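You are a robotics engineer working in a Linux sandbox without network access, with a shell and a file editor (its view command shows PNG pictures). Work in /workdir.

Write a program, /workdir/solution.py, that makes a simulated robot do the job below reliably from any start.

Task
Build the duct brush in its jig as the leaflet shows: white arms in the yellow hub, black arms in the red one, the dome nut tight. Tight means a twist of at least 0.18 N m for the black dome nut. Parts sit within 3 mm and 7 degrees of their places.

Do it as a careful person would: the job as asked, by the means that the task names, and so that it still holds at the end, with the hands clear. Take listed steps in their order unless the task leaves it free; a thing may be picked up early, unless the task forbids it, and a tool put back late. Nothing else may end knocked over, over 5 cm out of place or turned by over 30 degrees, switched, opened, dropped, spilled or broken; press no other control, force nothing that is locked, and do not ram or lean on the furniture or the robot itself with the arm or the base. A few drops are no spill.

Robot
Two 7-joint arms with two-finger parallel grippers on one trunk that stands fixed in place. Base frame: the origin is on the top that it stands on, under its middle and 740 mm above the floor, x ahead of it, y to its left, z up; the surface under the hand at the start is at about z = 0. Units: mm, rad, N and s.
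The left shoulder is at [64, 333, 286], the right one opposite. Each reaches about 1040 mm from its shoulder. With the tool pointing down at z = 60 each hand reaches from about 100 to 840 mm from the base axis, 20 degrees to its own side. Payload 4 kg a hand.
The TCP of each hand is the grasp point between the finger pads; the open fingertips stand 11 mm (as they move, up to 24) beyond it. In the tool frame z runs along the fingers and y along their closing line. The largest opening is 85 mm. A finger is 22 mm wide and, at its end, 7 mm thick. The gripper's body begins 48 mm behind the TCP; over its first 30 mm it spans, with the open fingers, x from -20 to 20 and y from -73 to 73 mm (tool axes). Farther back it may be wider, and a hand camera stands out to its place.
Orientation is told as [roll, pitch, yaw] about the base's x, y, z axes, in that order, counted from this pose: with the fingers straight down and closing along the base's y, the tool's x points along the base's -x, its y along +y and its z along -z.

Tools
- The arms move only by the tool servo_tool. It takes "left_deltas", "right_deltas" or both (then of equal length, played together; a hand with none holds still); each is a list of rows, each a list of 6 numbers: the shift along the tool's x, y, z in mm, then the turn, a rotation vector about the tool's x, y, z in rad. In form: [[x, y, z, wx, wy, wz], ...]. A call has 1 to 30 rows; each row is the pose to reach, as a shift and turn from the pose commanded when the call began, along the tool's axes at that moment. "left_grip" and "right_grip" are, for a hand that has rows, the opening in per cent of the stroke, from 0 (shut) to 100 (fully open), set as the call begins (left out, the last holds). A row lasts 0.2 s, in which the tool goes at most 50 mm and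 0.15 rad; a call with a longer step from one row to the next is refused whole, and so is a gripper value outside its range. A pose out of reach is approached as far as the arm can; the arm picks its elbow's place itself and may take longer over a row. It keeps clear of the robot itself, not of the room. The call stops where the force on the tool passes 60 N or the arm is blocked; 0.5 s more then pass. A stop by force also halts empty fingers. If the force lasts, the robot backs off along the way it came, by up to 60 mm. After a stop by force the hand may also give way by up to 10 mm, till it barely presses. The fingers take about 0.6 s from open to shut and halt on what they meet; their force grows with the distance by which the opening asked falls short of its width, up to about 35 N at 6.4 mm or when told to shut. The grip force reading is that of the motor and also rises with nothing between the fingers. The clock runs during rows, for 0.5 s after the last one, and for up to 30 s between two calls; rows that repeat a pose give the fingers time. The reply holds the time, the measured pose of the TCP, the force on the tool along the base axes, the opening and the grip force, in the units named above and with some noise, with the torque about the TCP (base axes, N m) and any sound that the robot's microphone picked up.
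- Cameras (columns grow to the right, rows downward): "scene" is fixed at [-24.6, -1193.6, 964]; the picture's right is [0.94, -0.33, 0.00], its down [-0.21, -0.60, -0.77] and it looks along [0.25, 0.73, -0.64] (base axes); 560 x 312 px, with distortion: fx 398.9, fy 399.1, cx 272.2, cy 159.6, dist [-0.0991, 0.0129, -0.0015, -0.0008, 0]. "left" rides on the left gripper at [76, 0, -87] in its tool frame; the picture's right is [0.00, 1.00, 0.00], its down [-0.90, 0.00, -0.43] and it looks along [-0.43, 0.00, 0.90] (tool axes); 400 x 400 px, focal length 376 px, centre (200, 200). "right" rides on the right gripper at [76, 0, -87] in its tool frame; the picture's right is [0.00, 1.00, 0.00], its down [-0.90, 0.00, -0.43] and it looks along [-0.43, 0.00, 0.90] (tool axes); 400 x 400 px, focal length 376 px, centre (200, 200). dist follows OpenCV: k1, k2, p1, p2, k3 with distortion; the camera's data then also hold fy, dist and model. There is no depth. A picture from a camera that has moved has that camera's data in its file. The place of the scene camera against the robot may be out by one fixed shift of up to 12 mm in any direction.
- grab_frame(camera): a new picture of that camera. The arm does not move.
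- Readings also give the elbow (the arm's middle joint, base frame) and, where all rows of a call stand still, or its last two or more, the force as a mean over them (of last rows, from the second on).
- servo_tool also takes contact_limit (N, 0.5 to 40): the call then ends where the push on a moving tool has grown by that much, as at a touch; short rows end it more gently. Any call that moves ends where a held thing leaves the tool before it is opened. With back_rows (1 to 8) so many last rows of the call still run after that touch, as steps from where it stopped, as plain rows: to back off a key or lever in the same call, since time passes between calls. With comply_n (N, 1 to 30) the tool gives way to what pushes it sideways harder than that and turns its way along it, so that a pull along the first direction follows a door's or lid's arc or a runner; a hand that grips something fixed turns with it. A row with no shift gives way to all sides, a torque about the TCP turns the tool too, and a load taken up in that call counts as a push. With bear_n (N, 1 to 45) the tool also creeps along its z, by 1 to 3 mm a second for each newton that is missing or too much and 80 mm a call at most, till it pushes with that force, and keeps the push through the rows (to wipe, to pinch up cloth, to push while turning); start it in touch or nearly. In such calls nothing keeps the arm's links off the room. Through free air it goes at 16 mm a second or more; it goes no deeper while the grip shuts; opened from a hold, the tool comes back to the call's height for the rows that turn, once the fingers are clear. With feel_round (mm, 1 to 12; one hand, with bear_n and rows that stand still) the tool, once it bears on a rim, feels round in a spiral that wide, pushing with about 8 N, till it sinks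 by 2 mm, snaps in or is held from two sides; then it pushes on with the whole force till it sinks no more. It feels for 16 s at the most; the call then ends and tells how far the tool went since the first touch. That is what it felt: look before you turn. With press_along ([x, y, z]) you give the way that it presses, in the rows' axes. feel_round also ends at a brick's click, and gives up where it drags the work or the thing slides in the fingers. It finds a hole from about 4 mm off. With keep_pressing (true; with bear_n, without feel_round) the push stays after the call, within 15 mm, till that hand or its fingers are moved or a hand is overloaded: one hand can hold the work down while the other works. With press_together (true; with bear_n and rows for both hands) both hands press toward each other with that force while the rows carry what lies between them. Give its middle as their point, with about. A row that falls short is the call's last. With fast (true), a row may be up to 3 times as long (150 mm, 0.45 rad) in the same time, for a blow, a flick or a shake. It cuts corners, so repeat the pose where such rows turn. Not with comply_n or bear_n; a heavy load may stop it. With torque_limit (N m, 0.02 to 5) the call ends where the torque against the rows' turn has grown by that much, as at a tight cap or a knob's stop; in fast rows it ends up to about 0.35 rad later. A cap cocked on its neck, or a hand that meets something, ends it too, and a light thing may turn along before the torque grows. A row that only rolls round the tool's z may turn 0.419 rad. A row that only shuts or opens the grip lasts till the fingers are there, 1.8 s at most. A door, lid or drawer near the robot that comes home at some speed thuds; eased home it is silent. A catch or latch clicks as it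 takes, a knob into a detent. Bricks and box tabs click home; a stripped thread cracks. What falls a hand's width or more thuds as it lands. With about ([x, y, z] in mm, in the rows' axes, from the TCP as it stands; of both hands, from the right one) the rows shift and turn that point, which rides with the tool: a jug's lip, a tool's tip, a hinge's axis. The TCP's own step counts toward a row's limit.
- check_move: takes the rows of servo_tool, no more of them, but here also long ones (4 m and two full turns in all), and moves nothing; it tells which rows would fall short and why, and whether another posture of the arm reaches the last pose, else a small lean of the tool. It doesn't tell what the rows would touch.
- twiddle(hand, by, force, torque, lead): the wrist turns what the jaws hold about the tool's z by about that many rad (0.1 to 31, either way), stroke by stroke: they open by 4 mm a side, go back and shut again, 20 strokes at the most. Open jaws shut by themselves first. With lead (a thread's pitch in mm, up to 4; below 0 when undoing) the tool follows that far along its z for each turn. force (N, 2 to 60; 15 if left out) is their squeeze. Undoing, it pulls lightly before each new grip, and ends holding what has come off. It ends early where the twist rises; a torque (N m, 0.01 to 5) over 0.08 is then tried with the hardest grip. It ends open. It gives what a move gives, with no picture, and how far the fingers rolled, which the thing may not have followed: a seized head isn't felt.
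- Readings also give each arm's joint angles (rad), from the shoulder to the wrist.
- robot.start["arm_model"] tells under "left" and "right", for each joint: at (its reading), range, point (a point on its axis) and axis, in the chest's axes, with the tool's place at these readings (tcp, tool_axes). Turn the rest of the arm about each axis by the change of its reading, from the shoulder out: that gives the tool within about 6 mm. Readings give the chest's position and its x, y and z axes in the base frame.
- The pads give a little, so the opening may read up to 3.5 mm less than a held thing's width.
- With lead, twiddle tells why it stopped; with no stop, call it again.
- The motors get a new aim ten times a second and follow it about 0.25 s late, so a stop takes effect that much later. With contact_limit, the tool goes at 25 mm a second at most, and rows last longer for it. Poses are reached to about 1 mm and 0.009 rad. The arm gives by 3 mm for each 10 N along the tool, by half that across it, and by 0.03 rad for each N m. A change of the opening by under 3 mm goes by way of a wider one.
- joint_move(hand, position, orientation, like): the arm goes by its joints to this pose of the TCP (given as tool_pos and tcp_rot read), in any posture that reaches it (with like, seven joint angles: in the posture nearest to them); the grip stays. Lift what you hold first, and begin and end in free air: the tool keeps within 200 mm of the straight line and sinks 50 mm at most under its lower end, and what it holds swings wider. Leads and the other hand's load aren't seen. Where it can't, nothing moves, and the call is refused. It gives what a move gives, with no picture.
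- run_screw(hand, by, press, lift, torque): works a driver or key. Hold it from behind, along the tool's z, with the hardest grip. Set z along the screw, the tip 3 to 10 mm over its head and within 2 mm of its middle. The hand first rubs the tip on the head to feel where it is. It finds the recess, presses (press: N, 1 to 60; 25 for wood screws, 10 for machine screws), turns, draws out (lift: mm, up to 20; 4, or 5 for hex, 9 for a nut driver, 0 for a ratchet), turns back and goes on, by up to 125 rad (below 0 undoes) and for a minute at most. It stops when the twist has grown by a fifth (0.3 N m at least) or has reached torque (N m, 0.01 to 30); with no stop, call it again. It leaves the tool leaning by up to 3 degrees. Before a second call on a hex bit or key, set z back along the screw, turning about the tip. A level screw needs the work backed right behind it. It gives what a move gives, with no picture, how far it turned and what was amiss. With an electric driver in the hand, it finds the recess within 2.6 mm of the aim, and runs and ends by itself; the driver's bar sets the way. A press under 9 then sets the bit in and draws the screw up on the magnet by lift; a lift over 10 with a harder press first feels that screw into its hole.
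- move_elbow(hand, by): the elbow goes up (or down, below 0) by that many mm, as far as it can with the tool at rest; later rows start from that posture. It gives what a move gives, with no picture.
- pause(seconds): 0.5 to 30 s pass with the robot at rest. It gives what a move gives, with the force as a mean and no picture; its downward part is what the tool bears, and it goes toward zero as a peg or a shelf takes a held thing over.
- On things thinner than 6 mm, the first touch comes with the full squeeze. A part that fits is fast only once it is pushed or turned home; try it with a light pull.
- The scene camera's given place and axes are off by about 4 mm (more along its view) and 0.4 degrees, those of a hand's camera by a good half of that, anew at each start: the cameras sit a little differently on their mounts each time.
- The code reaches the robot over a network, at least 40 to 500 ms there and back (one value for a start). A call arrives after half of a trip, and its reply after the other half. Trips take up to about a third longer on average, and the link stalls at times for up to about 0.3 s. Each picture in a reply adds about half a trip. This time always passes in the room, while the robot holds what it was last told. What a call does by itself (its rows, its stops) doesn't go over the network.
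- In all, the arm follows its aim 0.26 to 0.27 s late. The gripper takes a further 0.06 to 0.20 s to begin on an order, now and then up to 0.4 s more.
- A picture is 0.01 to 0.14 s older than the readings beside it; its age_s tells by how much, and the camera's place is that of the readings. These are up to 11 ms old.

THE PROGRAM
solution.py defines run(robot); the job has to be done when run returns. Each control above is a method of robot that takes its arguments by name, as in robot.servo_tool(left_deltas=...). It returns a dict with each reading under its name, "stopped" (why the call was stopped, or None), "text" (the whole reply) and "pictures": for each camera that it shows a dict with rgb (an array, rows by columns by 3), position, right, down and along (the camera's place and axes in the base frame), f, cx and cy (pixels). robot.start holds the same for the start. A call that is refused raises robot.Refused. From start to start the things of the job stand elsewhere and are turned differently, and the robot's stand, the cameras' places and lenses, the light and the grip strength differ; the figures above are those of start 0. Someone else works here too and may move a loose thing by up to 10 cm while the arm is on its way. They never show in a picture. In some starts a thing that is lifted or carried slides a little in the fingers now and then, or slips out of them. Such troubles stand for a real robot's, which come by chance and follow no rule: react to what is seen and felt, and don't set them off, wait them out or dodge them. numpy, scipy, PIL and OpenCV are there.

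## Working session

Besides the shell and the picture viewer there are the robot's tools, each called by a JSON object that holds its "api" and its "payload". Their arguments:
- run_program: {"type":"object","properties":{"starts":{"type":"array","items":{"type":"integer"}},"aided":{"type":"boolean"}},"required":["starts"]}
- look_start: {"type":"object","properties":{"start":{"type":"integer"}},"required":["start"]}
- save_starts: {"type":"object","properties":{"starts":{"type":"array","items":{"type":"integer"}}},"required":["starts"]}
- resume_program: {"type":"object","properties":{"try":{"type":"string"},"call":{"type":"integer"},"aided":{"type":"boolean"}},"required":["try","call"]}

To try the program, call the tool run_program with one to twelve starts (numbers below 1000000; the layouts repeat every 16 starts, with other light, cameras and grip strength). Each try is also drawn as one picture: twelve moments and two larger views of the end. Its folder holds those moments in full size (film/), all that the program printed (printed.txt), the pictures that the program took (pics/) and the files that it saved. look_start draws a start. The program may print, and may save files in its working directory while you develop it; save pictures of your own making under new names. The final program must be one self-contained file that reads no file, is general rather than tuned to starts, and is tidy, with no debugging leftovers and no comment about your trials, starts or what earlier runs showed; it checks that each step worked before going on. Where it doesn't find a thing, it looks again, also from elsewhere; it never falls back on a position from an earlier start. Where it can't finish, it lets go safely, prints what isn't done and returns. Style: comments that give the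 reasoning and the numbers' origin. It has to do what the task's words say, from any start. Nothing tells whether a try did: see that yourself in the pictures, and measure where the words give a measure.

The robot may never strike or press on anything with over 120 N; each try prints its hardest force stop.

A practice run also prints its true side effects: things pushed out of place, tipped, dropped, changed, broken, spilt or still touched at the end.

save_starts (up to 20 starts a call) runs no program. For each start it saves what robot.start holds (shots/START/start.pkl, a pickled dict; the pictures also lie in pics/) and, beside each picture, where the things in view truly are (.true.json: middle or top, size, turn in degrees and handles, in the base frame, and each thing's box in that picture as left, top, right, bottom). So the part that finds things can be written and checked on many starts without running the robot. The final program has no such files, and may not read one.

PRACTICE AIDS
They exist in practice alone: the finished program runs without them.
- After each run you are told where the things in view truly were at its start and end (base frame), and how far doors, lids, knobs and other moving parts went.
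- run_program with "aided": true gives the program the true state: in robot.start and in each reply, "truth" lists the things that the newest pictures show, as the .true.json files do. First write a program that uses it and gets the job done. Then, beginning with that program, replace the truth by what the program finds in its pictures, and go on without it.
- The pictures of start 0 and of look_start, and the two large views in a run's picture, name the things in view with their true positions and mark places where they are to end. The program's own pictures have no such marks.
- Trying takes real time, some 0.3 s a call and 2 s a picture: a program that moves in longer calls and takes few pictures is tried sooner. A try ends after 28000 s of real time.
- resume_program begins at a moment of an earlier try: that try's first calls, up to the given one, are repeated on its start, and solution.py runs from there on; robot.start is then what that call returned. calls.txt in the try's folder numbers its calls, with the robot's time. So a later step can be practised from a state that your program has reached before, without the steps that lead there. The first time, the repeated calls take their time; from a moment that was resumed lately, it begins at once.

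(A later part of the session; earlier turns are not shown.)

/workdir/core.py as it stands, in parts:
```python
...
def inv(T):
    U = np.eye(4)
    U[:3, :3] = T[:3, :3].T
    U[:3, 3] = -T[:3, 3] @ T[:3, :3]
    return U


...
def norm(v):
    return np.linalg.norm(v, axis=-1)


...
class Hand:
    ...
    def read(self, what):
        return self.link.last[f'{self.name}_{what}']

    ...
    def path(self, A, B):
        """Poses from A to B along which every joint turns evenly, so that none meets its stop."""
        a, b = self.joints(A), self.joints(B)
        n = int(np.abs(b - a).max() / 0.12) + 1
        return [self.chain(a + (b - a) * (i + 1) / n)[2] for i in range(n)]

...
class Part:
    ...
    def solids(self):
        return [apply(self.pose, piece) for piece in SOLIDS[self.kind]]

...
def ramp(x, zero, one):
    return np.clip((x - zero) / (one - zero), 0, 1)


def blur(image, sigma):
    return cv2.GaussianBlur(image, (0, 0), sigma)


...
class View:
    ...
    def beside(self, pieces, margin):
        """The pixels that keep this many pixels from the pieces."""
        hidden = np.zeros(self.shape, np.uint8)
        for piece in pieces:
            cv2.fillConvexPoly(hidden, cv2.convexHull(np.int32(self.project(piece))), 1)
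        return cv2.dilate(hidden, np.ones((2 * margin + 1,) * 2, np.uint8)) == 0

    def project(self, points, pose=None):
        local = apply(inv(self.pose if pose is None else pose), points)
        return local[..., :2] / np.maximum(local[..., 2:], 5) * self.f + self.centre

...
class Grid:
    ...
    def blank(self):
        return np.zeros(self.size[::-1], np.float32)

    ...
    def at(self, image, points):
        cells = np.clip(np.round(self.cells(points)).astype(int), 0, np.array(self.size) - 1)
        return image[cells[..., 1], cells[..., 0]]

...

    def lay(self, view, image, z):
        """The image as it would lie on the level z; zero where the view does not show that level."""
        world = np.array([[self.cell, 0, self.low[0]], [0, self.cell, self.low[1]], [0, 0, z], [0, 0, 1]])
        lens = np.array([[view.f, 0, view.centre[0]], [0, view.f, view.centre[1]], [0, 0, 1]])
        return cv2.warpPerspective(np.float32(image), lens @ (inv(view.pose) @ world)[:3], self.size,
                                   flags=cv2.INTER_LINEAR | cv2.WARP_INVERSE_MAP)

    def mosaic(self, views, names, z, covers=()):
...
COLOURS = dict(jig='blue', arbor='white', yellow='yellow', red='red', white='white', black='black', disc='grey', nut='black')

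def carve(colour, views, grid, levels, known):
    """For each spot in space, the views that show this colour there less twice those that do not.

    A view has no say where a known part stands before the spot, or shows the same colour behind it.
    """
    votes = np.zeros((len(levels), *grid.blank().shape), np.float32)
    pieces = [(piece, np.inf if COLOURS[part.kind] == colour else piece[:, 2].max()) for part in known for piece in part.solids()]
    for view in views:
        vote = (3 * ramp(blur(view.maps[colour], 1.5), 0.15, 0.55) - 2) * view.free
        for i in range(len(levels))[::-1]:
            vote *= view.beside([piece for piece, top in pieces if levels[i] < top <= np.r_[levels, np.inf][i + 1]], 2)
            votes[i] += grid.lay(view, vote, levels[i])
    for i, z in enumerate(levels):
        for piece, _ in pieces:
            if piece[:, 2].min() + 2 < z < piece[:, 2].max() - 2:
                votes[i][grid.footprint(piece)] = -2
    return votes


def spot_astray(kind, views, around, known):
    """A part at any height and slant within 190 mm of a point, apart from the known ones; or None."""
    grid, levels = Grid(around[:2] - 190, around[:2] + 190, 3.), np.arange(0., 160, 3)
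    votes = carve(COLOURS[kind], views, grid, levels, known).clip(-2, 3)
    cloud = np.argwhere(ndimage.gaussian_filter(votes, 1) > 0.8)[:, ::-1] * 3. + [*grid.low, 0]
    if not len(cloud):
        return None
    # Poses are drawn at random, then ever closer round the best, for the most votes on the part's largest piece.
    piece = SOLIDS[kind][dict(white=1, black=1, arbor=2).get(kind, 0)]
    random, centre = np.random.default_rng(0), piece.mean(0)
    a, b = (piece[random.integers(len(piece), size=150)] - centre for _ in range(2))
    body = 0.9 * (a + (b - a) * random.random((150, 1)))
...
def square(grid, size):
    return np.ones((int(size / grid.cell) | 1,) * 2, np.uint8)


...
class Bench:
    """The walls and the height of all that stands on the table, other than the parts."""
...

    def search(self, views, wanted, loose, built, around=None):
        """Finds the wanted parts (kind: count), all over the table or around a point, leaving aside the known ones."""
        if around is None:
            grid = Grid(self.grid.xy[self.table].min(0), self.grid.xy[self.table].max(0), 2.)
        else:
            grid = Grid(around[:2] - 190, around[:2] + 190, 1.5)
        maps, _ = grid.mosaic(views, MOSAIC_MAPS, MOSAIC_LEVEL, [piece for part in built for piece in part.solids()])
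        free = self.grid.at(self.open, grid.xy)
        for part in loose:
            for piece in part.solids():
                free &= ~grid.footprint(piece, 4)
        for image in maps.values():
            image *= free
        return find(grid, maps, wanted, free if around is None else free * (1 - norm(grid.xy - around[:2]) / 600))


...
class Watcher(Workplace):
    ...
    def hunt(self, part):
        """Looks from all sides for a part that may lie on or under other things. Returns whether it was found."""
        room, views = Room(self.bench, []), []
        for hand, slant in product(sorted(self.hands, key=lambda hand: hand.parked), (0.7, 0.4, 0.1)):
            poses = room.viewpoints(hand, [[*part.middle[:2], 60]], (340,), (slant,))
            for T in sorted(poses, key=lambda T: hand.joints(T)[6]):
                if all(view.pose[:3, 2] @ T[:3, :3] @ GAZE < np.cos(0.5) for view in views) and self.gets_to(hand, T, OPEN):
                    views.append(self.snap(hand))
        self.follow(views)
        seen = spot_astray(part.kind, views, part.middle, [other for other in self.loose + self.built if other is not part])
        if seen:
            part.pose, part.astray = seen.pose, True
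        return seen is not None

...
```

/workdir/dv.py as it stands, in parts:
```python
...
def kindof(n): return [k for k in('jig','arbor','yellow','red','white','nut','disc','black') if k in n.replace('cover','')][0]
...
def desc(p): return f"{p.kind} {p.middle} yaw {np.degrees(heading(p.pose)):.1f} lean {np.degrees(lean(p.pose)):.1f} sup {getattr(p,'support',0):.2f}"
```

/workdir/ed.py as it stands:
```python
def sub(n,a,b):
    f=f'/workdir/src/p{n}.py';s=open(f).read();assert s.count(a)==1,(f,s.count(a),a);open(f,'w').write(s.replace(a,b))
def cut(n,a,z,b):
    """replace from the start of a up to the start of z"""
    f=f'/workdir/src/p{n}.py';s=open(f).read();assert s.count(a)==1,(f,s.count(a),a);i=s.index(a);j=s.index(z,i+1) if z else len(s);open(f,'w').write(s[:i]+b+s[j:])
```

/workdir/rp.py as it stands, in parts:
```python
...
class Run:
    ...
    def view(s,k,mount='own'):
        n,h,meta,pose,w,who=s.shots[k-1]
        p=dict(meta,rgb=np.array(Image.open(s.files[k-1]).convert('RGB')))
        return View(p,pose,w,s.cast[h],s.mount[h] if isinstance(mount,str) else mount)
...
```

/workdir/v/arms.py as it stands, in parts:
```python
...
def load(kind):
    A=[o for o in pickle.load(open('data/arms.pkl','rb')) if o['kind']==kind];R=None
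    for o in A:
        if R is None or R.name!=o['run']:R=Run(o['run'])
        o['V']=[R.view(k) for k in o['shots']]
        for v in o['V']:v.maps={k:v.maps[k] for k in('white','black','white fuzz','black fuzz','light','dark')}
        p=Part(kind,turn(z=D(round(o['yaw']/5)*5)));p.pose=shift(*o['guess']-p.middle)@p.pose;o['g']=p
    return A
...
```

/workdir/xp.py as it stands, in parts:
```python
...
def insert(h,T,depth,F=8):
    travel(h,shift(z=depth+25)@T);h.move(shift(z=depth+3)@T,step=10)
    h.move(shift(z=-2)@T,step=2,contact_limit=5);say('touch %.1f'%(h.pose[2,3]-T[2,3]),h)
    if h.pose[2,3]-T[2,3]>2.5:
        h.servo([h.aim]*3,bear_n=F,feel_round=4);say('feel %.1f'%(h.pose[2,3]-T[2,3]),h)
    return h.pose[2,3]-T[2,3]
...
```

```bash
cd /workdir && cat src/p7.py
```

```text
# ---------------------------------------------------------------- building

# For each part on the axis: what it rests on, and how far its foot lies above that one's foot.
RESTS = dict(arbor=('jig', 20), yellow=('arbor', 27), red=('yellow', 28), disc=('red', 28), nut=('arbor', 100))
HUB_OF = dict(white='yellow', black='red')
# How far above its place each part first meets the work: the socket's rim, the arbor's tip or the pocket's rim.
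ENTRY = dict(arbor=22, yellow=88, red=60, disc=32, nut=15, white=12, black=12)
THREAD = 7.2        # the nut meets the thread this far above its place
HOVER = 150.        # a part's foot at this height clears the arbor's tip by 15 mm
TRIES = 8


class Builder(Handler):
    def __init__(self, robot):
        super().__init__(robot)
        self.listed = 0                 # so many loose parts should be known; with fewer, one has been lost sight of
        self.work_in_doubt = False

    def find(self, kind):
        return next(part for part in self.built if part.kind == kind)

    def places(self, kind):
        """Where the next part of a kind may go, as (the part it rests on, its pose in that one's frame)."""
        if kind not in ARMS:
            below, rise = RESTS[kind]
            return [(self.find(below), shift(z=rise) @ turn(z=k * PI / 3)) for k in range(6)]
        hub = self.find(HUB_OF[kind])
        empty = [pocket for pocket in POCKETS[hub.kind]
                 if all(gap(hub.pose @ pocket, arm.pose)[0] > 15 for arm in self.built if arm.kind == kind)]
        # The pockets that point at loose parts are filled last, when most of those are gone.
        return [(hub, max(empty, key=lambda pocket: min(norm(apply(hub.pose @ pocket, [80, 0, 0])[:2] - part.middle[:2])
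                                                        for part in self.loose)))]

    def best_place(self, hand, hold, places):
        """Of these places the one that the hand reaches with most to spare, holding a part like this; or None."""
        room, shape, options = self.room(self.built), gripper(12, 40), []
        for place in places:
            T = place[0].pose @ place[1] @ inv(hold)
            poses = T, shift(z=110) @ T
            if all(room.admits(hand, pose, shape, EASY) for pose in poses):
                slack = min(hand.slack(pose) for pose in poses)
                options.append((min(slack, 0.7) - 0.03 * abs(hand.joints(T)[6]), slack, place))
        return max((option for option in options if option[1] > 0.15), key=lambda option: option[0], default=[None])[-1]

    def make_room(self, arm, place):
        """Sets aside the loose parts that would be hard to get at once an arm is in this place."""
        new = Part(arm.kind, place[0].pose @ place[1])
        for part in [part for part in self.loose if part is not arm]:
            distance = new.distance(part)
            if distance < 22 or distance < 80 and not self.picks(part, self.room([part], new.solids()), True):
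                self.locate(part, self.looker)
                self.set_aside(part)

    def clear_corners(self):
        """Sets aside what lies so close to the basket that the hand has to lean over the jig to get it."""
        for part in self.loose[:]:
            if part.middle[0] > self.top.middle[0] and norm(part.middle - self.top.middle) < 260 and not self.picks(
                    part, self.room([part]), True):
                self.locate(part, self.looker)
                self.set_aside(part)

    def free_the_jig(self):
        """Slides the jig, by as little as will do, to where the brush's bristles clear the basket."""
        jig, grid, bare = self.built[0], self.bench.grid, Room(self.bench, [])
        tall = ndimage.distance_transform_edt(bare.height < 40) * grid.cell
        bumps = ndimage.distance_transform_edt(bare.height < 1) * grid.cell
        if grid.at(tall, jig.middle) > BRUSH_RADIUS + 4:
            return
        spots = grid.xy[(tall > BRUSH_RADIUS + 8) & (bumps > min(70, grid.at(bumps, jig.middle) - 2))]
        way = shift(*spots[norm(spots - jig.middle[:2]).argmin()] - jig.middle[:2])
        swept = grid.footprint(np.vstack([jig.solids()[0], apply(way, jig.solids()[0])]), 10)
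        for part in [part for part in self.loose if grid.at(swept, part.bulk()).any()]:
            self.locate(part, self.looker)
            self.set_aside(part)
        self.work_in_doubt = True
        for hand, grasp, opening in self.picks(jig, self.room([jig]), True):
            # Its boss is a cone, which slips out of the fingers when lifted; so it is slid, with 5 to 10 N.
            if hand.slack(way @ jig.pose @ grasp.pose) > 0.1 and self.reach_for(jig, hand, grasp, opening):
                goal = way @ hand.pose
                for _ in range(4):      # the arm gives way, and stays some millimetres behind
                    hand.move(shift(*goal[:2, 3] - hand.pose[:2, 3]) @ hand.aim, step=4, contact_limit=20)
                    if norm(goal[:2, 3] - hand.pose[:2, 3]) < 2:
                        break
                self.let_go(hand)
                jig.pose = shift(*jig.pose[:2, 3]) @ turn(z=heading(jig.pose))
                self.find_work(hand)
                self.work_in_doubt = False
                break
        if grid.at(tall, jig.middle) < BRUSH_RADIUS + 4:
            raise Trouble('the jig stands too near the basket')

    def can_pick(self, part):
        room = self.room([part])
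        return bool(self.picks(part, room, True) or self.picks(part, room, False))

    def rescue(self, part):
        """Gets a stray part to where it lies free, first taking away what is in the way, be it of the work."""
        for _ in ORDER:
            self.locate(part, self.looker)
            if self.can_pick(part):
                if not part.astray:
                    return
                self.set_aside(part)
                continue
            others = [other for other in self.loose if other is not part and other.distance(part) < 30]
            if norm(part.middle[:2] - self.top.middle[:2]) < BRUSH_RADIUS + 80:
                others += [other for other in self.built[1:] if other.kind == self.built[-1].kind]
            other = min(filter(self.can_pick, others), key=part.distance, default=None)
            if other is None:
                break
            part.astray = True
            if other in self.built:
                self.unbuild(other)
            else:
                self.locate(other, self.looker)
            self.set_aside(other)
        raise Trouble(f'no hand can get at the {NAMES[part.kind]}')

    def unbuild(self, part):
        self.built.remove(part)
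        self.loose.append(part)
        self.listed += 1
        part.astray = True

    def fetch(self, part, places):
        """Gets a part into a hand that can build it in, by way of a better spot if it lies awkwardly."""
        for _ in range(3):
            self.locate(part, self.looker)
            if part.astray:
                raise Trouble(f'the {NAMES[part.kind]} does not lie free')
            hand = self.take(part, lambda hand, grasp: grasp.plain and self.best_place(hand, inv(grasp.pose), places))
            if hand:
                return hand
            self.set_aside(part)
        raise Trouble(f'no hand can take the {NAMES[part.kind]} to its place')

    def line_up(self, hand, place):
        """Brings the held part over its place, measuring part and work in one picture. Returns the tool's final pose."""
        below, there = place
        raised = below.pose @ there
        raised = shift(z=(80 if hand.part.kind == 'arbor' else HOVER) - raised[2, 3]) @ raised @ inv(hand.hold)
        # The work shows above the held part when its axis lies 16 degrees above the picture's middle.
        eye, ray = apply(raised, CAMERA), (raised @ turn(y=np.radians(16)))[:3, :3] @ GAZE
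        miss = self.top.middle - (eye + ray * (self.top.middle[2] - eye[2]) / ray[2])
        self.travel(hand, shift(*miss) @ raised)
        self.still_held(hand)
        view = self.snap(hand)
        self.check_hold(hand, view)
        if not self.follow([view], Part(hand.part.kind, view.tool @ hand.hold).solids()):
            self.work_in_doubt = True
            raise Trouble('the work is not where it was')
        T = below.pose @ there @ inv(hand.hold)
        over, entry = shift(z=hand.aim[2, 3] - T[2, 3]) @ T, shift(z=ENTRY[hand.part.kind] + 9) @ T
        hand.go(over, over, entry, step=20)
        return T

    @staticmethod
    def press(hand, rows, **options):
        """Plays the rows while pressing straight down with 8 N."""
        hand.servo(rows, bear_n=8, press_along=(-hand.aim[2, :3]).tolist(), **options)

    def twist(self, hand):
        """Turns a hexagon to and fro, ever wider, under a light push, until it sinks into its mate."""
        level, angle = hand.pose[2, 3], 0.
        for end in np.radians([7, -7, 18, -18, 32, -32]):
            while abs(end - angle) > 1e-3:
                step = np.clip(end - angle, -0.13, 0.13)
                axis = shift(*(hand.pose @ hand.hold)[:3, 3])
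                self.press(hand, [axis @ turn(z=step * s) @ inv(axis) @ hand.aim for s in (0.25, 0.5, 0.75, 1)])
                angle += step
                if hand.pose[2, 3] < level - 3:
                    return

    def seat(self, hand, T):
        """Lowers the held part until it rests at the pose T, feeling its way where it sticks."""
        kind = hand.part.kind
        for attempt in range(6):
            touched = hand.move(shift(z=T[2, 3] - 5 - hand.aim[2, 3]) @ hand.aim, step=4, contact_limit=6)
            self.still_held(hand)
            short = hand.pose[2, 3] - T[2, 3]
            if not touched:
                raise Trouble(f'the {NAMES[kind]} met nothing at its place')
            # Once it is halfway in, only its seat can stop it.
            if short < min(ENTRY[kind] / 2, 3.5 if kind == 'nut' else 9):
                return
            # A hub past the arbor's tip can only stick on the hexagon's corners.
            if kind in HUBS and short < ENTRY[kind] - 10 or kind == 'arbor' and short > 15 and attempt % 2:
                self.twist(hand)
            else:
                self.press(hand, [hand.aim] * 3, feel_round=4 + attempt)
            hand.move(shift(z=1.5) @ hand.aim)
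        raise Trouble(f'the {NAMES[kind]} sticks {short:.0f} mm above its place')

    def tighten(self, hand):
        """Runs the nut down, which takes about three calls, until the wrist feels the torque. Returns whether it did."""
        # A nut that sits askew in the fingers would be levered off the thread; so it is gripped anew, from straight above.
        if lean(hand.pose @ DOWN) > 0.05 or abs(inv(hand.hold)[:2, 3]).max() > 3:
            grasp, foot = grasps('nut')[0], (hand.pose @ hand.hold)[:3, 3]
            hand.grip(grasp.width + 10)
            hand.move(shift(*foot) @ turn(z=heading(hand.pose @ DOWN)) @ grasp.pose, step=3, contact_limit=5)
            hand.hold = inv(grasp.pose)
        level = hand.pose[2, 3]
        for _ in range(7):
            if 'torque asked for' in self.twiddle(hand, 1):
                return True
            if hand.pose[2, 3] > level + 1.5 or not self.holds(hand):
                break
        return False

    def inspect(self, hand, part, place, views=()):
        """Checks that a part sits in its place, in the views given or in new ones, and counts it as built. Returns the views."""
        kind, (below, there) = part.kind, place
        if kind in ARMS:        # the block's top shows its depth in the pocket to 0.7 mm; the bristles tell little
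            targets, lines, play = BLOCK[1::2], arm_outlines(kind, UP)[:1], [2, 2, 6, 0.01, 0.02, 0.03]
        else:
            there = shift(*there[:3, 3]) @ turn(z=heading(inv(below.pose) @ part.pose))
            targets, lines, play = [[0, 0, 30]], outlines(part), [3, 3, 6, 0.05, 0.05, 0.1]
        for sight in [None] * bool(views) + [(220, (0.15, UPRIGHT_SLANT)), (180, (0.3, 0.6))]:
            part.pose = below.pose @ there
            if sight:
                views = self.look(hand, apply(part.pose, targets), hand.aim, *sight)
            if kind not in (*HUBS, 'disc'):
                self.follow(views, part.solids())
            goal = below.pose @ there
            seen = fit(Part(kind, goal), views, play, (8, 4, 2, 1.5), [] if kind in ('arbor', 'nut') else self.built[1].solids(), lines)
            off, part.pose = seen.pose[:3, 3] - goal[:3, 3], seen.pose
            if seen.support > FOUND and abs(off[2]) < 2.2 and norm(off[:2]) < 5 and lean(seen.pose) < 0.1:
                # The disc has play on the arbor; the other parts show where the whole work is.
                part.pose, part.astray = shift(*off[:2] * (kind == 'disc')) @ goal, False
                self.loose.remove(part)
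                self.built.append(part)
                self.listed -= 1
                if kind in HUBS:
                    self.follow(views)
                return views
        raise Trouble(f'the {NAMES[kind]} does not sit in its place')

    def review_arms(self):
        """Checks the last six arms once more before a plate covers them."""
        hand = min(self.hands, key=lambda hand: hand.parked)
        views = self.look_at_work(hand)
        if not self.follow(views):
            self.find_work(hand)
        for arm in self.built[-6:]:
            self.unbuild(arm)
            views = self.inspect(hand, arm, (self.top, inv(self.top.pose) @ arm.pose), views)

    @property
    def to_do(self):
        return ORDER[max(0, len(self.built) - 1):]

    def add(self):
        """The leaflet's next step."""
        if not self.to_do:
            return
        if len(self.loose) < self.listed or not any(part.kind == self.to_do[0] for part in self.loose):
            self.survey()
            self.listed = len(self.loose)
        while strays := [part for part in self.loose if part.astray]:
            self.rescue(max(strays, key=lambda part: part.middle[2]))
        kind = self.to_do[0]
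        # Those nearest to the work go first, before the brush grows over them.
        part = min((part for part in self.loose if part.kind == kind), default=None,
                   key=lambda part: norm(part.middle[:2] - self.top.middle[:2]))
        if part is None:
            raise Trouble(f'no {NAMES[kind]} is to be seen')
        places = self.places(kind)
        if kind in ARMS:
            self.make_room(part, places[0])
        elif self.built[-1].kind in ARMS:
            self.review_arms()
        hand = self.fetch(part, places)
        place = self.best_place(hand, hand.hold, places) or places[0]
        self.seat(hand, shift(z=THREAD * (kind == 'nut')) @ self.line_up(hand, place))
        tight = kind != 'nut' or self.tighten(hand)
        self.loose.append(self.let_go(hand, spare=9))
        if not tight:
            raise Trouble('the nut does not get tight')
        self.inspect(hand, part, place)
        self.straighten(hand)

    def recover(self):
        """Gets both hands empty and the work found again."""
        for hand in self.hands:
            if self.holds(hand):
                self.put_down(hand)
            elif hand.part:
                # It will have come to rest somewhere below the hand.
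                part, hand.part = hand.part, None
                part.pose, part.astray = shift(*hand.pose[:2, 3]), True
                self.loose.append(part)
                hand.grip(hand.grasp.width + 9)
        if self.work_in_doubt:
            self.work_in_doubt = False
            self.find_work(min(self.hands, key=lambda hand: hand.parked))

    def persist(self, step):
        """Tries a step up to TRIES times."""
        for attempt in range(TRIES):
            try:
                if attempt:
                    self.recover()
                return step()
            except Trouble as trouble:
                print(f'A step did not work: {trouble}.')
        raise Trouble(f'{TRIES} tries did not get past this')

    def prepare(self):
        self.persist(self.get_ready)
        self.persist(self.first_survey)
        self.listed = len(self.loose)
        self.persist(self.free_the_jig)
        self.persist(self.clear_corners)

    def build(self):
        self.prepare()
        while self.to_do:
            self.persist(self.add)

    def withdraw(self):
        """Leaves both hands empty and clear of the table."""
        for hand in self.hands:
            if self.holds(hand):
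                try:
                    self.put_down(hand)
                except Trouble:     # with no way to a free spot, it is set on whatever lies below
                    hand.move(shift(z=-hand.aim[2, 3]) @ hand.aim, step=5, contact_limit=4)
                    self.loose.append(self.let_go(hand, back=70))
            hand.part = None
        for hand in self.hands:
            try:
                self.park(hand)
            except Trouble as trouble:
                print(f'The {hand.name} hand stays where it is: {trouble}.')


def run(robot):
    builder = Builder(robot)
    try:
        builder.build()
        print('The brush is built and its nut is tight.')
    except Trouble as trouble:
        print(f'Not done, as {trouble}: ' + ', '.join(NAMES[kind] for kind in builder.to_do))
    builder.withdraw()
```

```bash
cd /workdir && cat src/tail.py hook_drop.py rp.py dv.py ed.py lg.sh dev.sh build.sh
```

```text
# ================= development only
import pickle as _pk, sys as _sys, os as _os, time as _time, traceback as _tb
np.set_printoptions(precision=1, suppress=True, linewidth=220)
_S = dict(n=0, t=0., truth={}, shots=[], b=None, wall=999, F=0)
_log = open('log.txt', 'w', buffering=1)
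def L(*a): print(f"[{_S['n']} {_S['t']:.0f}]", *a, file=_log)
def _who(k=2):
    f = _sys._getframe(k); out = []
    while f and len(out) < 3:
        n = f.f_code.co_name
        if n not in ('servo', 'move', 'go', 'call', '_call', 'w', 'shot', 'snap', 'steer', 'gets_to', 'persist', '<listcomp>') and not n.startswith('_'): out.append(n)
        f = f.f_back
    return '<'.join(out)
def _desc(p): return f"{p.kind} {p.middle} yaw {np.degrees(heading(p.pose)):.1f} lean {np.degrees(lean(p.pose)):.1f} sup {p.support:.2f}"
def _kind(n):
    k = [k for k in ('jig', 'arbor', 'yellow', 'red', 'white', 'nut', 'disc', 'black') if k in n.replace('cover', '')]
    return k[0] if k else None
def _truth(p):
    c = [t for t in _S['truth'].values() if _kind(t['name']) == p.kind and 'centre' in t]
    if not c: return ''
    t = next((t for t in c if norm(np.array(t['centre']) - p.middle) < 25), c[0])
    return f" | TRUE yaw {t.get('yaw')} tilt {t.get('tilt')} d {p.middle - t['centre']}"
_call0 = Link.call
def _call(self, tool, **k):
    try: r = _call0(self, tool, **k)
    except Trouble as e:
        _S['n'] += 1; L('   REFUSED', tool, e, _who()); raise
    _S['n'] += 1; _S['t'] = r['time']
    if tool == 'grab_frame' and r.get('truth'): _S['truth'] = dict(enumerate((r['truth'] + list(_S['truth'].values()))[:48]))
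    h = k.get('hand') or k.get('camera') or ('left' if 'left_deltas' in k else 'right')
    b = _S['b']
    _S['el'] = max(_S.get('el', 0), r['left_elbow'][1]); _S['er'] = min(_S.get('er', 0), r['right_elbow'][1])
    if b and b.bench.table is not None: _S['wall'] = min(b.bench.walls[2] - _S['el'], _S['er'] - b.bench.walls[1])
    if tool == 'check_move':
        if 'would meet' in r['text']: L('   check', h, r['text'][:200], _who())
        return r
    if tool == 'grab_frame':
        hand = [x for x in b.hands if x.name == h][0]
        p = r['pictures'][h]
        _S['shots'].append((_S['n'], h, {a: v for a, v in p.items() if a != 'rgb'}, hand.pose, hand.width, _who()))
        L('   shot', len(_S['shots']), h, np.array(r[h + '_tool_pos']), 'age', p.get('age_s'), _who()); return r
    o = {a: (round(v, 1) if isinstance(v, float) else v) for a, v in k.items() if 'deltas' not in a and a not in ('position', 'orientation', 'like', 'hand', 'press_along')}
    snd = [l for l in r['text'].split('\n') if 'sound' in l.lower() or 'thud' in l or 'click' in l]
    L('   ' + tool[:5], h[0], len(k.get(h + '_deltas', [])), np.array(r[h + '_tool_pos']), 'F', np.array(r[h + '_ft_force']), 'w', r[h + '_gripper_width'],
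      'J3 %.2f el %.0f' % (r[h + '_joint angles'][2], r[h + '_elbow'][1]), o or '', 'STOP ' + r['stopped'] if r['stopped'] else '', snd or '', _who())
    return r
Link.call = _call
def _wrap(owner, name, after, before=None):
    f = owner[name] if isinstance(owner, dict) else getattr(owner, name)
    static = not isinstance(owner, dict) and any(isinstance(c.__dict__.get(name), staticmethod) for c in owner.__mro__)
    def w(*a, **k):
        if before: before(*a, **k)
        r = f(*a, **k)
        if after: after(r, *a, **k)
        return r
    if isinstance(owner, dict): owner[name] = w
    else: setattr(owner, name, staticmethod(w) if static else w)
def _fit_after(r, part, views, *a, **k):
    who = _who(2)
    if not who.startswith(('measure', 'levelled', 'spot_astray')): L('  fit', who, _desc(r), 'moved', r.middle - part.middle, _truth(r))
_wrap(globals(), 'fit', _fit_after)
_wrap(globals(), 'measure', lambda r, g, *a, **k: 'spot_astray' in _who(2) or L('  measure', _desc(r), 'moved', r.middle - g.middle, _truth(r)))
_wrap(Bench, 'search', lambda r, s, v, wanted, *a: L('  search', wanted if len(wanted) == 1 else 'all', [f'{p.kind}{p.middle[:2].round()}{p.score:.2f}' for p in r]))
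_wrap(Watcher, 'calibrate', lambda r, s, h: L('  mount', h.name, h.mount[:3, 3], np.degrees(rotvec(h.mount)) * 10, 'cast', h.cast * 100))
_wrap(Bench, 'learn', lambda r, s, v: L('  walls', np.array(s.walls)))
_wrap(Handler, 'close_on', None, lambda h, T, p, g: L(' close_on', h.name, p.kind, 'cost', round(g.cost, 1), 'slack %.2f' % h.slack(T), 'tilt %.0f' % np.degrees(np.arccos(-T[2, 2]))))
_wrap(Handler, 'set_aside', None, lambda s, p: L('SET ASIDE', _desc(p)))
_wrap(Handler, 'hand_over', None, lambda s, *a: L('HAND OVER'))
_wrap(Builder, 'seat', lambda r, s, h, T: L(' seated', h.pose[:3, 3] - T[:3, 3], 'turn %.1f' % np.degrees(rotvec(h.pose @ inv(T))[2])))
def _snap(s, step, *a):
    L('STEP', step.__name__, s.to_do[:1], 'cpu %.0f' % _time.process_time())
    if s.bench.table is not None:
        hs = [{k: v for k, v in h.__dict__.items() if k in ('aim', 'parked', 'cast', 'mount')} for h in s.hands]
        d = {k: v for k, v in s.__dict__.items() if k not in ('link', 'hands', 'bench', 'loose', 'built')}
        bench = {k: v for k, v in s.bench.__dict__.items() if k not in ('grid',)}
        _S.setdefault('states', {})[_S['n']] = (hs, d, [(p.kind, p.pose) for p in s.loose], [(p.kind, p.pose) for p in s.built])
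        _S['bench'] = bench; _save()
def _save():
    _pk.dump(dict(shots=_S['shots'], states=_S.get('states'), bench=_S.get('bench'), start={k: v for k, v in _S['start'].items() if k != 'pictures'}), open('state.pkl', 'wb'))
_wrap(Builder, 'persist', None, _snap)
_T0 = Trouble.__init__
def _tinit(self, *a):
    _T0(self, *a); L('TROUBLE', a[0], _who(2))
Trouble.__init__ = _tinit
_wrap(Workplace, '__init__', lambda r, s, robot: _S.update(b=s))
_run0 = run
def _resume(robot, folder, n):
    st = _pk.load(open(f'/workdir/{folder}/state.pkl', 'rb'))
    robot.start.update({k: v for k, v in st['start'].items() if k not in robot.start})
    hs, d, loose, built = st['states'][n]
    _S['n'] = n
    def prepare(s):
        s.__dict__.update(d); s.bench.__dict__.update(st['bench'])
        for h, x in zip(s.hands, hs): h.__dict__.update(x)
        s.loose, s.built = [Part(*p) for p in loose], [Part(*p) for p in built]
    Builder.prepare = prepare
def run(robot):
    if robot.start['time'] > 0:
        folder, n = open('/workdir/resume.txt').read().split(); _resume(robot, folder, int(n))
    _S['start'] = robot.start
    if _os.path.exists('/workdir/hook.py'): exec(open('/workdir/hook.py').read(), globals())
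    try: _run0(robot)
    except Exception:
        L(_tb.format_exc()); print(_tb.format_exc()[-1500:])
    finally:
        _save(); print('time %.0f calls %d shots %d cpu %.0f elbow-wall %.0f' % (_S['t'], _S['n'], len(_S['shots']), _time.process_time(), _S['wall']))
def _near(p):
    c = [t for t in _S['truth'].values() if _kind(t['name']) == p.kind and 'centre' in t]
    if not c: return ''
    t = min(c[:16], key=lambda t: norm(np.array(t['centre']) - p.middle))
    return f" | NEAR {t['centre']} yaw {t.get('yaw')} tilt {t.get('tilt')}"
def _astray_after(r, kind, views, around, known):
    L('  ASTRAY', kind, len(views), 'views', around, _desc(r) + _near(r) if r else None)
    _S.setdefault('hunts', []).append((_S['n'], kind, list(range(len(_S['shots']) - len(views) + 1, len(_S['shots']) + 1)), around, [(p.kind, p.pose) for p in known], r and r.pose, list(_S['truth'].values())))
    _pk.dump(_S['hunts'], open('hunts.pkl', 'wb'))
_wrap(globals(), 'spot_astray', _astray_after)
_wrap(Builder, 'unbuild', None, lambda s, p: 'review' in _who(2) or L('UNBUILD', _desc(p)))
_rng = np.random.default_rng(int(abs(_S['start']['left_tool_pos'][0]) * 10) + SEED)
_line_up0 = Builder.line_up
_dropped = set()
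def _line_up(self, hand, place):
    key = len(self.built)
    if key not in _dropped and _rng.random() < PROB.get(hand.part.kind, 0):
        _dropped.add(key)
        came = hand.pose[:3, 3]
        raised = place[0].pose @ place[1]
        raised = shift(z=(80 if hand.part.kind == 'arbor' else HOVER) - raised[2, 3]) @ raised @ inv(hand.hold)
        eye, ray = apply(raised, CAMERA), (raised @ turn(y=np.radians(16)))[:3, :3] @ GAZE
        goal = shift(*self.top.middle - (eye + ray * (self.top.middle[2] - eye[2]) / ray[2])) @ raised
        way = came[:2] - goal[:2, 3]; way = way / norm(way) * _rng.uniform(10, 150)
        if self.gets_to(hand, shift(*way) @ goal):
            hand.move(goal, goal, goal, grip=hand.grasp.width + 10, step=max(5, norm(way) / 4))
            hand.grip(0)
            L('FORCED DROP', hand.part.kind, len(self.built), goal[:3, 3], way)
            self.still_held(hand)
    _dropped.add(key)
    return _line_up0(self, hand, place)
Builder.line_up = _line_up
"""replay helpers"""
from dv import *
from PIL import Image
import glob,os
class Run:
    def __init__(s,name):
        s.name=name;s.st=pickle.load(open(f'/workdir/runs/{name}/state.pkl','rb'));s.shots=s.st['shots']
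        s.files=sorted([f for f in glob.glob(f'/workdir/runs/{name}/pics/*.png') if not os.path.basename(f).startswith('000_')],key=lambda f:int(os.path.basename(f).split('_')[0]))[-len(s.shots):]
        S=s.st['states'];hs=S[max(S)][0] if S else None
        if hs:s.cast={'left':hs[0]['cast'],'right':hs[1]['cast']};s.mount={'left':hs[0]['mount'],'right':hs[1]['mount']}
    def view(s,k,mount='own'):
        n,h,meta,pose,w,who=s.shots[k-1]
        p=dict(meta,rgb=np.array(Image.open(s.files[k-1]).convert('RGB')))
        return View(p,pose,w,s.cast[h],s.mount[h] if isinstance(mount,str) else mount)
    def which(s,who,hand=None):return [k+1 for k,x in enumerate(s.shots) if who in x[5] and hand in(None,x[1])]
import sys,pickle,time; sys.path.insert(0,'/workdir')
from core import *
from mont import montage
np.set_printoptions(precision=2,suppress=True,linewidth=200)
D=np.radians
def toolpose(rd,h):
    T=shift(*rd[h+'_tool_pos']);T[:3,:3]=Rotation.from_euler('xyz',rd[h+'_tcp_rot']).as_matrix();return T@DOWN
def survey(i):
    L,S,T=pickle.load(open(f'/workdir/data/survey{i}.pkl','rb'))
    cast={h:colour_cast([s[1] for s in S if s[0]==h]) for h in('left','right')}
    return [View(c,toolpose(rd,h),rd[h+'_gripper_width'],cast[h],shift()) for h,c,rd in S],T,cast
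def mountT(m): return shift(*m[:3])@turn(*m[3:]/100)
def close(i,name):
    cast=survey(i)[2];M=pickle.load(open('/workdir/data/mounts.pkl','rb'))[i]
    return [View(c,toolpose(rd,h),rd[h+'_gripper_width'],cast[h],mountT(M[h])) for h,n,c,rd in pickle.load(open(f'/workdir/data/close{i}.pkl','rb'))[1] if n==name]
def kindof(n): return [k for k in('jig','arbor','yellow','red','white','nut','disc','black') if k in n.replace('cover','')][0]
def show(im): return np.uint8(np.clip(im,0,1)*255).swapaxes(0,1)[::-1,::-1].copy()
def draw(part,views,lines=None,covers=(),size=400):
    out=[]
    for v in views:
        im=np.uint8(np.clip(v.rgb[...,::-1]*130,0,255));pts=[trace(v,part.pose,o,covers)[1] for o in (lines or outlines(part))];u=np.vstack(pts)
        c=(u.max(0)+u.min(0))/2 if len(u) else np.array([200,200]);r=max(50,np.ptp(u,axis=0).max()/2+15) if len(u) else 200;k=size/2/r
        im=cv2.warpAffine(im,np.array([[k,0,size/2-k*c[0]],[0,k,size/2-k*c[1]]]),(size,size),flags=cv2.INTER_CUBIC)
        for a in u:cv2.circle(im,tuple(np.round((a-c)*k+size/2).astype(int).tolist()),1,(255,0,255),-1)
        out.append(im)
    return out
def desc(p): return f"{p.kind} {p.middle} yaw {np.degrees(heading(p.pose)):.1f} lean {np.degrees(lean(p.pose)):.1f} sup {getattr(p,'support',0):.2f}"
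def sub(n,a,b):
    f=f'/workdir/src/p{n}.py';s=open(f).read();assert s.count(a)==1,(f,s.count(a),a);open(f,'w').write(s.replace(a,b))
def cut(n,a,z,b):
    """replace from the start of a up to the start of z"""
    f=f'/workdir/src/p{n}.py';s=open(f).read();assert s.count(a)==1,(f,s.count(a),a);i=s.index(a);j=s.index(z,i+1) if z else len(s);open(f,'w').write(s[:i]+b+s[j:])
#!/bin/sh
# lg.sh run from to : compact log
awk -v a=${2:-0} -v b=${3:-99999} '{n=substr($1,2)+0} n>=a && n<=b' runs/$1/log.txt | grep -v -E 'servo.*(travel<|look<|park<|calibrate<|overlook<)|  shot ' | sed -E 's/STOP stopped in row ([0-9]+) \([a-z]+ hand\): the force on the tool changed.*(asked|halted)[^<]* ([a-z_]+<)/TOUCH \3/; s/J3 [-0-9.]+ el [-0-9]+//; s/<(add|build|prepare|fetch|take)//g; s/ +/ /g' | cut -c1-${W:-210}
cd /workdir; sh build.sh; cat core.py src/tail.py > solution.py; python -m py_compile solution.py
cd /workdir; cat src/p[0-9].py > core.py
```

```bash
cd /workdir && cat > v/hunt_show.py <<'E'
from rp import *
name,i=sys.argv[1],int(sys.argv[2])
R=Run(name);H=pickle.load(open(f'runs/{name}/hunts.pkl','rb'))
n,kind,shots,around,known,pose,truth=H[i]
views=[R.view(k) for k in shots]
ims=[]
for v in views:
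    im=np.uint8(np.clip(v.rgb[...,::-1]*130,0,255)).copy()
    if pose is not None:
        for piece in Part(kind,pose).solids():
            cv2.polylines(im,[cv2.convexHull(np.int32(v.project(piece)))],True,(255,0,255),1)
    for k,p in known:
        for piece in Part(k,p).solids():
            cv2.polylines(im,[cv2.convexHull(np.int32(v.project(piece)))],True,(255,255,0),1)
    ims.append(im)
while len(ims)%4: ims.append(ims[0]*0)
cv2.imwrite('v/o.png',np.vstack([np.hstack(ims[j:j+4]) for j in range(0,len(ims),4)]))
print(n,kind,around,[ (t['name'],t['centre']) for t in truth[:16] if 'centre' in t and kindof(t['name'])==kind])
E
cat mont.py; python -c "
import sys;sys.path.insert(0,'.');sys.argv=['x','019_start4','0'];exec(open('v/hunt_show.py').read())"
```

```text
import sys,cv2,numpy as np
def montage(files,out,cols,scale=1,labels=None):
    ims=[cv2.imread(f) if isinstance(f,str) else f for f in files]
    ims=[cv2.resize(i,None,fx=scale,fy=scale,interpolation=cv2.INTER_CUBIC) if scale!=1 else i.copy() for i in ims]
    h=max(i.shape[0] for i in ims);w=max(i.shape[1] for i in ims)
    rows=(len(ims)+cols-1)//cols
    M=np.zeros((rows*h,cols*w,3),np.uint8)
    for k,i in enumerate(ims):
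        t=labels[k] if labels else (files[k][-24:] if isinstance(files[k],str) else str(k))
        cv2.putText(i,t,(3,14),0,0.45,(0,255,255),1)
        M[k//cols*h:k//cols*h+i.shape[0],k%cols*w:k%cols*w+i.shape[1]]=i
    cv2.imwrite(out,M)
if __name__=='__main__':
    montage(sys.argv[4:],sys.argv[1],int(sys.argv[2]),float(sys.argv[3]))
186 white [ 387.   -201.4    14.75] [('white brush arm', [344.0, 318.0, 15.0]), ('white brush arm', [188.0, 93.0, 17.0]), ('white brush arm', [127.0, 12.0, 15.0]), ('white brush arm', [411.0, 145.0, 24.0]), ('white brush arm', [335.0, -114.0, 15.0])]
```

View /workdir/v/o.png

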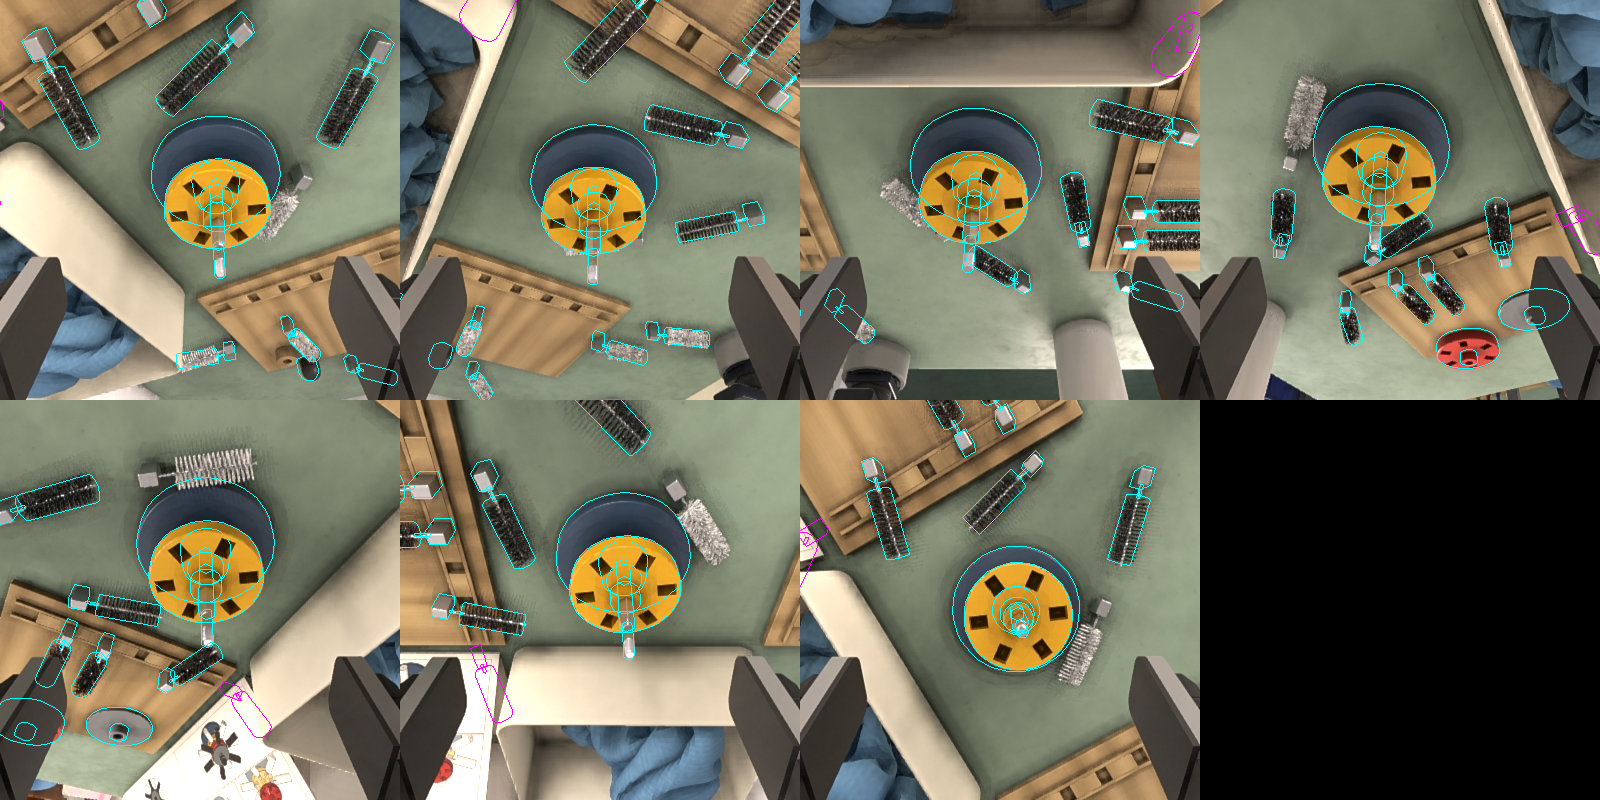

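```bash
cd /workdir && cp -r src v/src_bak3 && python - <<'E'
from ed import *
sub(2,'''    def lay(self, view, image, z):
        """The image as it would lie on the level z; zero where the view does not show that level."""
        world = np.array([[self.cell, 0, self.low[0]], [0, self.cell, self.low[1]], [0, 0, z], [0, 0, 1]])
        lens = np.array([[view.f, 0, view.centre[0]], [0, view.f, view.centre[1]], [0, 0, 1]])
        return cv2.warpPerspective(np.float32(image), lens @ (inv(view.pose) @ world)[:3], self.size,
                                   flags=cv2.INTER_LINEAR | cv2.WARP_INVERSE_MAP)
''','''    def homography(self, view, z):
        """From the cells, lying on the level z, to the view's pixels."""
        world = np.array([[self.cell, 0, self.low[0]], [0, self.cell, self.low[1]], [0, 0, z], [0, 0, 1]])
        lens = np.array([[view.f, 0, view.centre[0]], [0, view.f, view.centre[1]], [0, 0, 1]])
        return lens @ (inv(view.pose) @ world)[:3]

    def lay(self, view, image, z):
        """The image as it would lie on the level z; zero where the view does not show that level."""
        return cv2.warpPerspective(np.float32(image), self.homography(view, z), self.size,
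                                   flags=cv2.INTER_LINEAR | cv2.WARP_INVERSE_MAP)

    def picture(self, view, mask, z):
        """The view's pixels that show a mask of the cells, lying on the level z."""
        return cv2.warpPerspective(np.uint8(mask), self.homography(view, z), view.shape[::-1]) > 0
''')
cut(3,'def carve(','    for i, z in enumerate(levels):','''def carve(colour, views, grid, levels, known, bench):
    """For each spot in space, the views that show this colour there less twice those that do not.

    A view has no say where a known part stands before the spot or shows the same colour behind it,
    nor where it looks at anything but the open table: basket, leaflet and robot are as white as the bristles.
    """
    votes = np.zeros((len(levels), *grid.blank().shape), np.float32)
    pieces = [(piece, np.inf if COLOURS[part.kind] == colour else piece[:, 2].max()) for part in known for piece in part.solids()]
    for view in views:
        vote = (3 * ramp(blur(view.maps[colour], 1.5), 0.15, 0.55) - 2) * view.free * bench.open_in(view)
        for i in range(len(levels))[::-1]:
            vote *= view.beside([piece for piece, top in pieces if levels[i] < top <= np.r_[levels, np.inf][i + 1]], 2)
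            votes[i] += grid.lay(view, vote, levels[i])
    votes[:, ~bench.grid.at(bench.open, grid.xy)] = -2
''')
sub(3,'def spot_astray(kind, views, around, known):','def spot_astray(kind, views, around, known, bench):')
sub(3,'carve(COLOURS[kind], views, grid, levels, known).clip','carve(COLOURS[kind], views, grid, levels, known, bench).clip')
sub(3,'''    def search(self, views, wanted''','''    def open_in(self, view):
        """The pixels whose line of sight ends on the open table and keeps 10 mm from all tall things."""
        tops = cv2.dilate(self.height, square(self.grid, 20))
        shown = self.grid.picture(view, self.open & (tops < 35), 0)
        for z in np.arange(35, view.pose[2, 3] - 50, 35):
            shown &= ~self.grid.picture(view, tops > z, z)
        return shown

    def search(self, views, wanted''')
sub(5,"[other for other in self.loose + self.built if other is not part])","[other for other in self.loose + self.built if other is not part], self.bench)")
E
sed -i 's/def _astray_after(r, kind, views, around, known):/def _astray_after(r, kind, views, around, known, bench):/' src/tail.py
sh build.sh
cat > v/hunts.py <<'E'
import sys;sys.path.insert(0,'/workdir')
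from rp import *
import core
last={}
_mc=ndimage.map_coordinates
class ND:
    def __getattr__(s,n): return getattr(ndimage,n)
    def map_coordinates(s,*a,**k):
        r=_mc(*a,**k);last['s']=r.mean(1).max();return r
core.ndimage=ND()
for name in sys.argv[1:]:
    if not os.path.exists(f'runs/{name}/hunts.pkl'): continue
    R=Run(name);H=pickle.load(open(f'runs/{name}/hunts.pkl','rb'))
    b=Bench([np.array([64,333,286.]),np.array([64,-333,286.])]);b.__dict__.update(R.st['bench'])
    for i,(n,kind,shots,around,known,pose,truth) in enumerate(H):
        if not b.grid.at(b.open,around) or not shots: continue
        views=[R.view(k) for k in shots];last['s']=-9;t0=time.time()
        r=core.spot_astray(kind,views,around,[Part(*k) for k in known],b)
        T=[t for t in truth[:40] if 'centre' in t and kindof(t['name'])==kind and all(norm(Part(*k).middle-t['centre'])>12 for k in known if k[0]==kind)]
        t=min(T,key=lambda t:norm(np.array(t['centre'])-(r.middle if r else around)),default=None)
        print(name,i,n,len(views),'around',around[:2].round(),'score %.2f'%last['s'],desc(r) if r else None,'| true',t and (t['centre'],t.get('yaw'),t.get('tilt')),'%.1fs'%(time.time()-t0),flush=True)
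E
python v/hunts.py 019_start{3,4,10,11,12,15}
```

```text
019_start3 0 251 3 around [507. -90.] score 2.45 white [471.6  -82.28  15.68] yaw 50.0 lean 95.9 sup 0.93 | true ([472.0, -81.0, 16.0], 49.0, 90) 1.9s
019_start3 1 380 7 around [ 360. -178.] score 2.97 white [ 253.76 -233.69   15.52] yaw -86.4 lean 88.3 sup 0.94 | true ([255.0, -236.0, 16.0], -86.0, 90) 5.4s
019_start3 7 573 7 around [ 362. -141.] score 2.97 white [399.05 -31.78  14.51] yaw 46.8 lean 89.7 sup 0.94 | true ([400.0, -32.0, 16.0], 47.0, 90) 6.7s
019_start3 10 686 7 around [ 390. -119.] score 2.87 white [298.93 -76.35  15.91] yaw -95.1 lean 90.9 sup 0.90 | true ([299.0, -78.0, 16.0], -95.0, 90) 6.9s
019_start3 13 1074 7 around [ 416. -197.] score 1.02 black [ 433.09 -283.59   16.34] yaw -4.6 lean 94.2 sup 0.80 | true ([434.0, -285.0, 16.0], -5.0, 90) 7.1s
019_start4 0 186 7 around [ 387. -201.] score 2.78 white [ 334.34 -114.77   14.86] yaw 37.7 lean 9.8 sup 0.86 | true ([335.0, -114.0, 15.0], 37.0, 0) 5.3s
019_start4 2 366 7 around [ 385. -158.] score 2.88 white [347.09 -98.25  15.95] yaw -151.1 lean 85.3 sup 0.88 | true ([347.0, -99.0, 16.0], -152.0, 90) 3.9s
019_start4 5 528 7 around [ 387. -201.] score 2.74 white [ 336.22 -181.22   74.2 ] yaw -148.9 lean 46.4 sup 0.74 | true ([335.0, -184.0, 73.0], -149.0, 39) 1.9s
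019_start4 9 646 1 around [737. 407.] score -9.00 None | true ([336.0, -182.0, 77.0], -149.0, 37) 0.1s
019_start4 10 648 1 around [739. 297.] score -9.00 None | true ([336.0, -182.0, 77.0], -149.0, 37) 0.1s
019_start4 12 693 7 around [ 413. -198.] score 2.71 white [ 335.98 -180.43   76.99] yaw -149.8 lean 52.3 sup 0.66 | true ([336.0, -182.0, 77.0], -149.0, 37) 2.2s
019_start10 0 210 7 around [387.  56.] score 2.99 white [350.24 157.38  44.88] yaw -115.3 lean 89.9 sup 0.87 | true ([351.0, 156.0, 48.0], 114.0, 90) 2.2s
019_start10 2 266 6 around [415.  22.] score 2.99 white [350.15 156.9   45.33] yaw -52.9 lean 89.6 sup 0.92 | true ([351.0, 156.0, 48.0], 114.0, 90) 1.9s
019_start10 3 284 4 around [513. -10.] score 0.22 None | true ([351.0, 156.0, 48.0], 114.0, 90) 0.5s
019_start10 7 354 6 around [416.  21.] score 2.99 white [350.07 156.78  45.21] yaw 45.3 lean 89.8 sup 0.89 | true ([351.0, 156.0, 48.0], 114.0, 90) 1.9s
019_start11 0 404 6 around [296.  39.] score 2.94 white [344.43 166.45  32.29] yaw 92.5 lean 90.4 sup 0.95 | true ([346.0, 167.0, 33.0], 93.0, 90) 2.9s
019_start11 1 699 6 around [309.  55.] score 0.35 None | true ([126.0, -170.0, 16.0], 172.0, 90) 0.5s
019_start11 2 728 4 around [129.  34.] score 0.23 None | true ([126.0, -170.0, 16.0], 172.0, 90) 0.4s
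019_start11 4 862 5 around [244.  -9.] score 1.83 nut [307.63  21.34 118.04] yaw 45.0 lean 27.8 sup 0.19 | true None 1.9s
019_start12 0 358 7 around [ 361. -182.] score 2.93 white [ 189.72 -155.51   12.91] yaw 27.3 lean 18.1 sup 0.77 | true ([192.0, -151.0, 15.0], 27.0, 0) 5.2s
019_start15 0 258 5 around [ 381. -113.] score 2.79 white [312.   -93.12  15.66] yaw -110.3 lean 87.6 sup 0.90 | true ([312.0, -93.0, 16.0], -110.0, 90) 4.8s
019_start15 3 407 7 around [ 430. -159.] score 1.35 white [ 252.87 -126.82   21.67] yaw -93.6 lean 75.4 sup 0.50 | true ([247.0, -121.0, 16.0], -169.0, 90) 3.2s
019_start15 6 536 5 around [447. -91.] score 2.98 white [455.72 -40.35  45.86] yaw -16.7 lean 90.0 sup 0.92 | true ([455.0, -40.0, 48.0], -135.0, 90) 2.1s
019_start15 7 583 7 around [459.  81.] score 2.99 white [461.73  52.11  54.61] yaw -97.3 lean 90.4 sup 0.89 | true ([462.0, 53.0, 57.0], -71.0, 90) 2.5s
019_start15 10 639 7 around [ 391. -159.] score 0.00 None | true ([462.0, 53.0, 57.0], -71.0, 90) 0.5s
019_start15 11 645 3 around [ 562. -322.] score 0.08 None | true ([462.0, 53.0, 57.0], -71.0, 90) 0.4s
019_start15 13 692 7 around [ 390. -156.] score 0.83 white [ 214.83 -322.24   79.11] yaw 49.9 lean 153.8 sup 0.45 | true ([462.0, 53.0, 57.0], -71.0, 90) 1.1s
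```

```bash
cd /workdir && cat > v/hunt_show.py <<'E'
import sys;sys.path.insert(0,'/workdir')
from rp import *
rows=[]
for a in sys.argv[1:]:
    name,i=a.split(':');i=int(i)
    R=Run(name);H=pickle.load(open(f'runs/{name}/hunts.pkl','rb'))
    n,kind,shots,around,known,pose,truth=H[i]
    b=Bench([np.array([64,333,286.]),np.array([64,-333,286.])]);b.__dict__.update(R.st['bench'])
    views=[R.view(k) for k in shots]
    r=spot_astray(kind,views,around,[Part(*k) for k in known],b)
    ims=[]
    for v in views:
        im=np.uint8(np.clip(v.rgb[...,::-1]*130,0,255)).copy()
        im[~b.open_in(v)]//=2
        for k,p in known:
            for piece in Part(k,p).solids():
                cv2.polylines(im,[cv2.convexHull(np.int32(v.project(piece)))],True,(255,255,0),1)
        if r:
            for piece in r.solids():
                cv2.polylines(im,[cv2.convexHull(np.int32(v.project(piece)))],True,(255,0,255),1)
        ims.append(im)
    while len(ims)%4: ims.append(ims[0]*0)
    rows+=[np.hstack(ims[j:j+4]) for j in range(0,len(ims),4)]
    print(n,kind,around,r and desc(r))
cv2.imwrite('v/o.png',np.vstack(rows))
E
python v/hunt_show.py 019_start15:3 019_start11:4
```

```text
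407 white [ 430.3  -158.7    14.75] white [ 252.87 -126.82   21.67] yaw -93.6 lean 75.4 sup 0.50
862 nut [243.6   -9.4   15.96] nut [307.63  21.34 118.04] yaw 45.0 lean 27.8 sup 0.19
```

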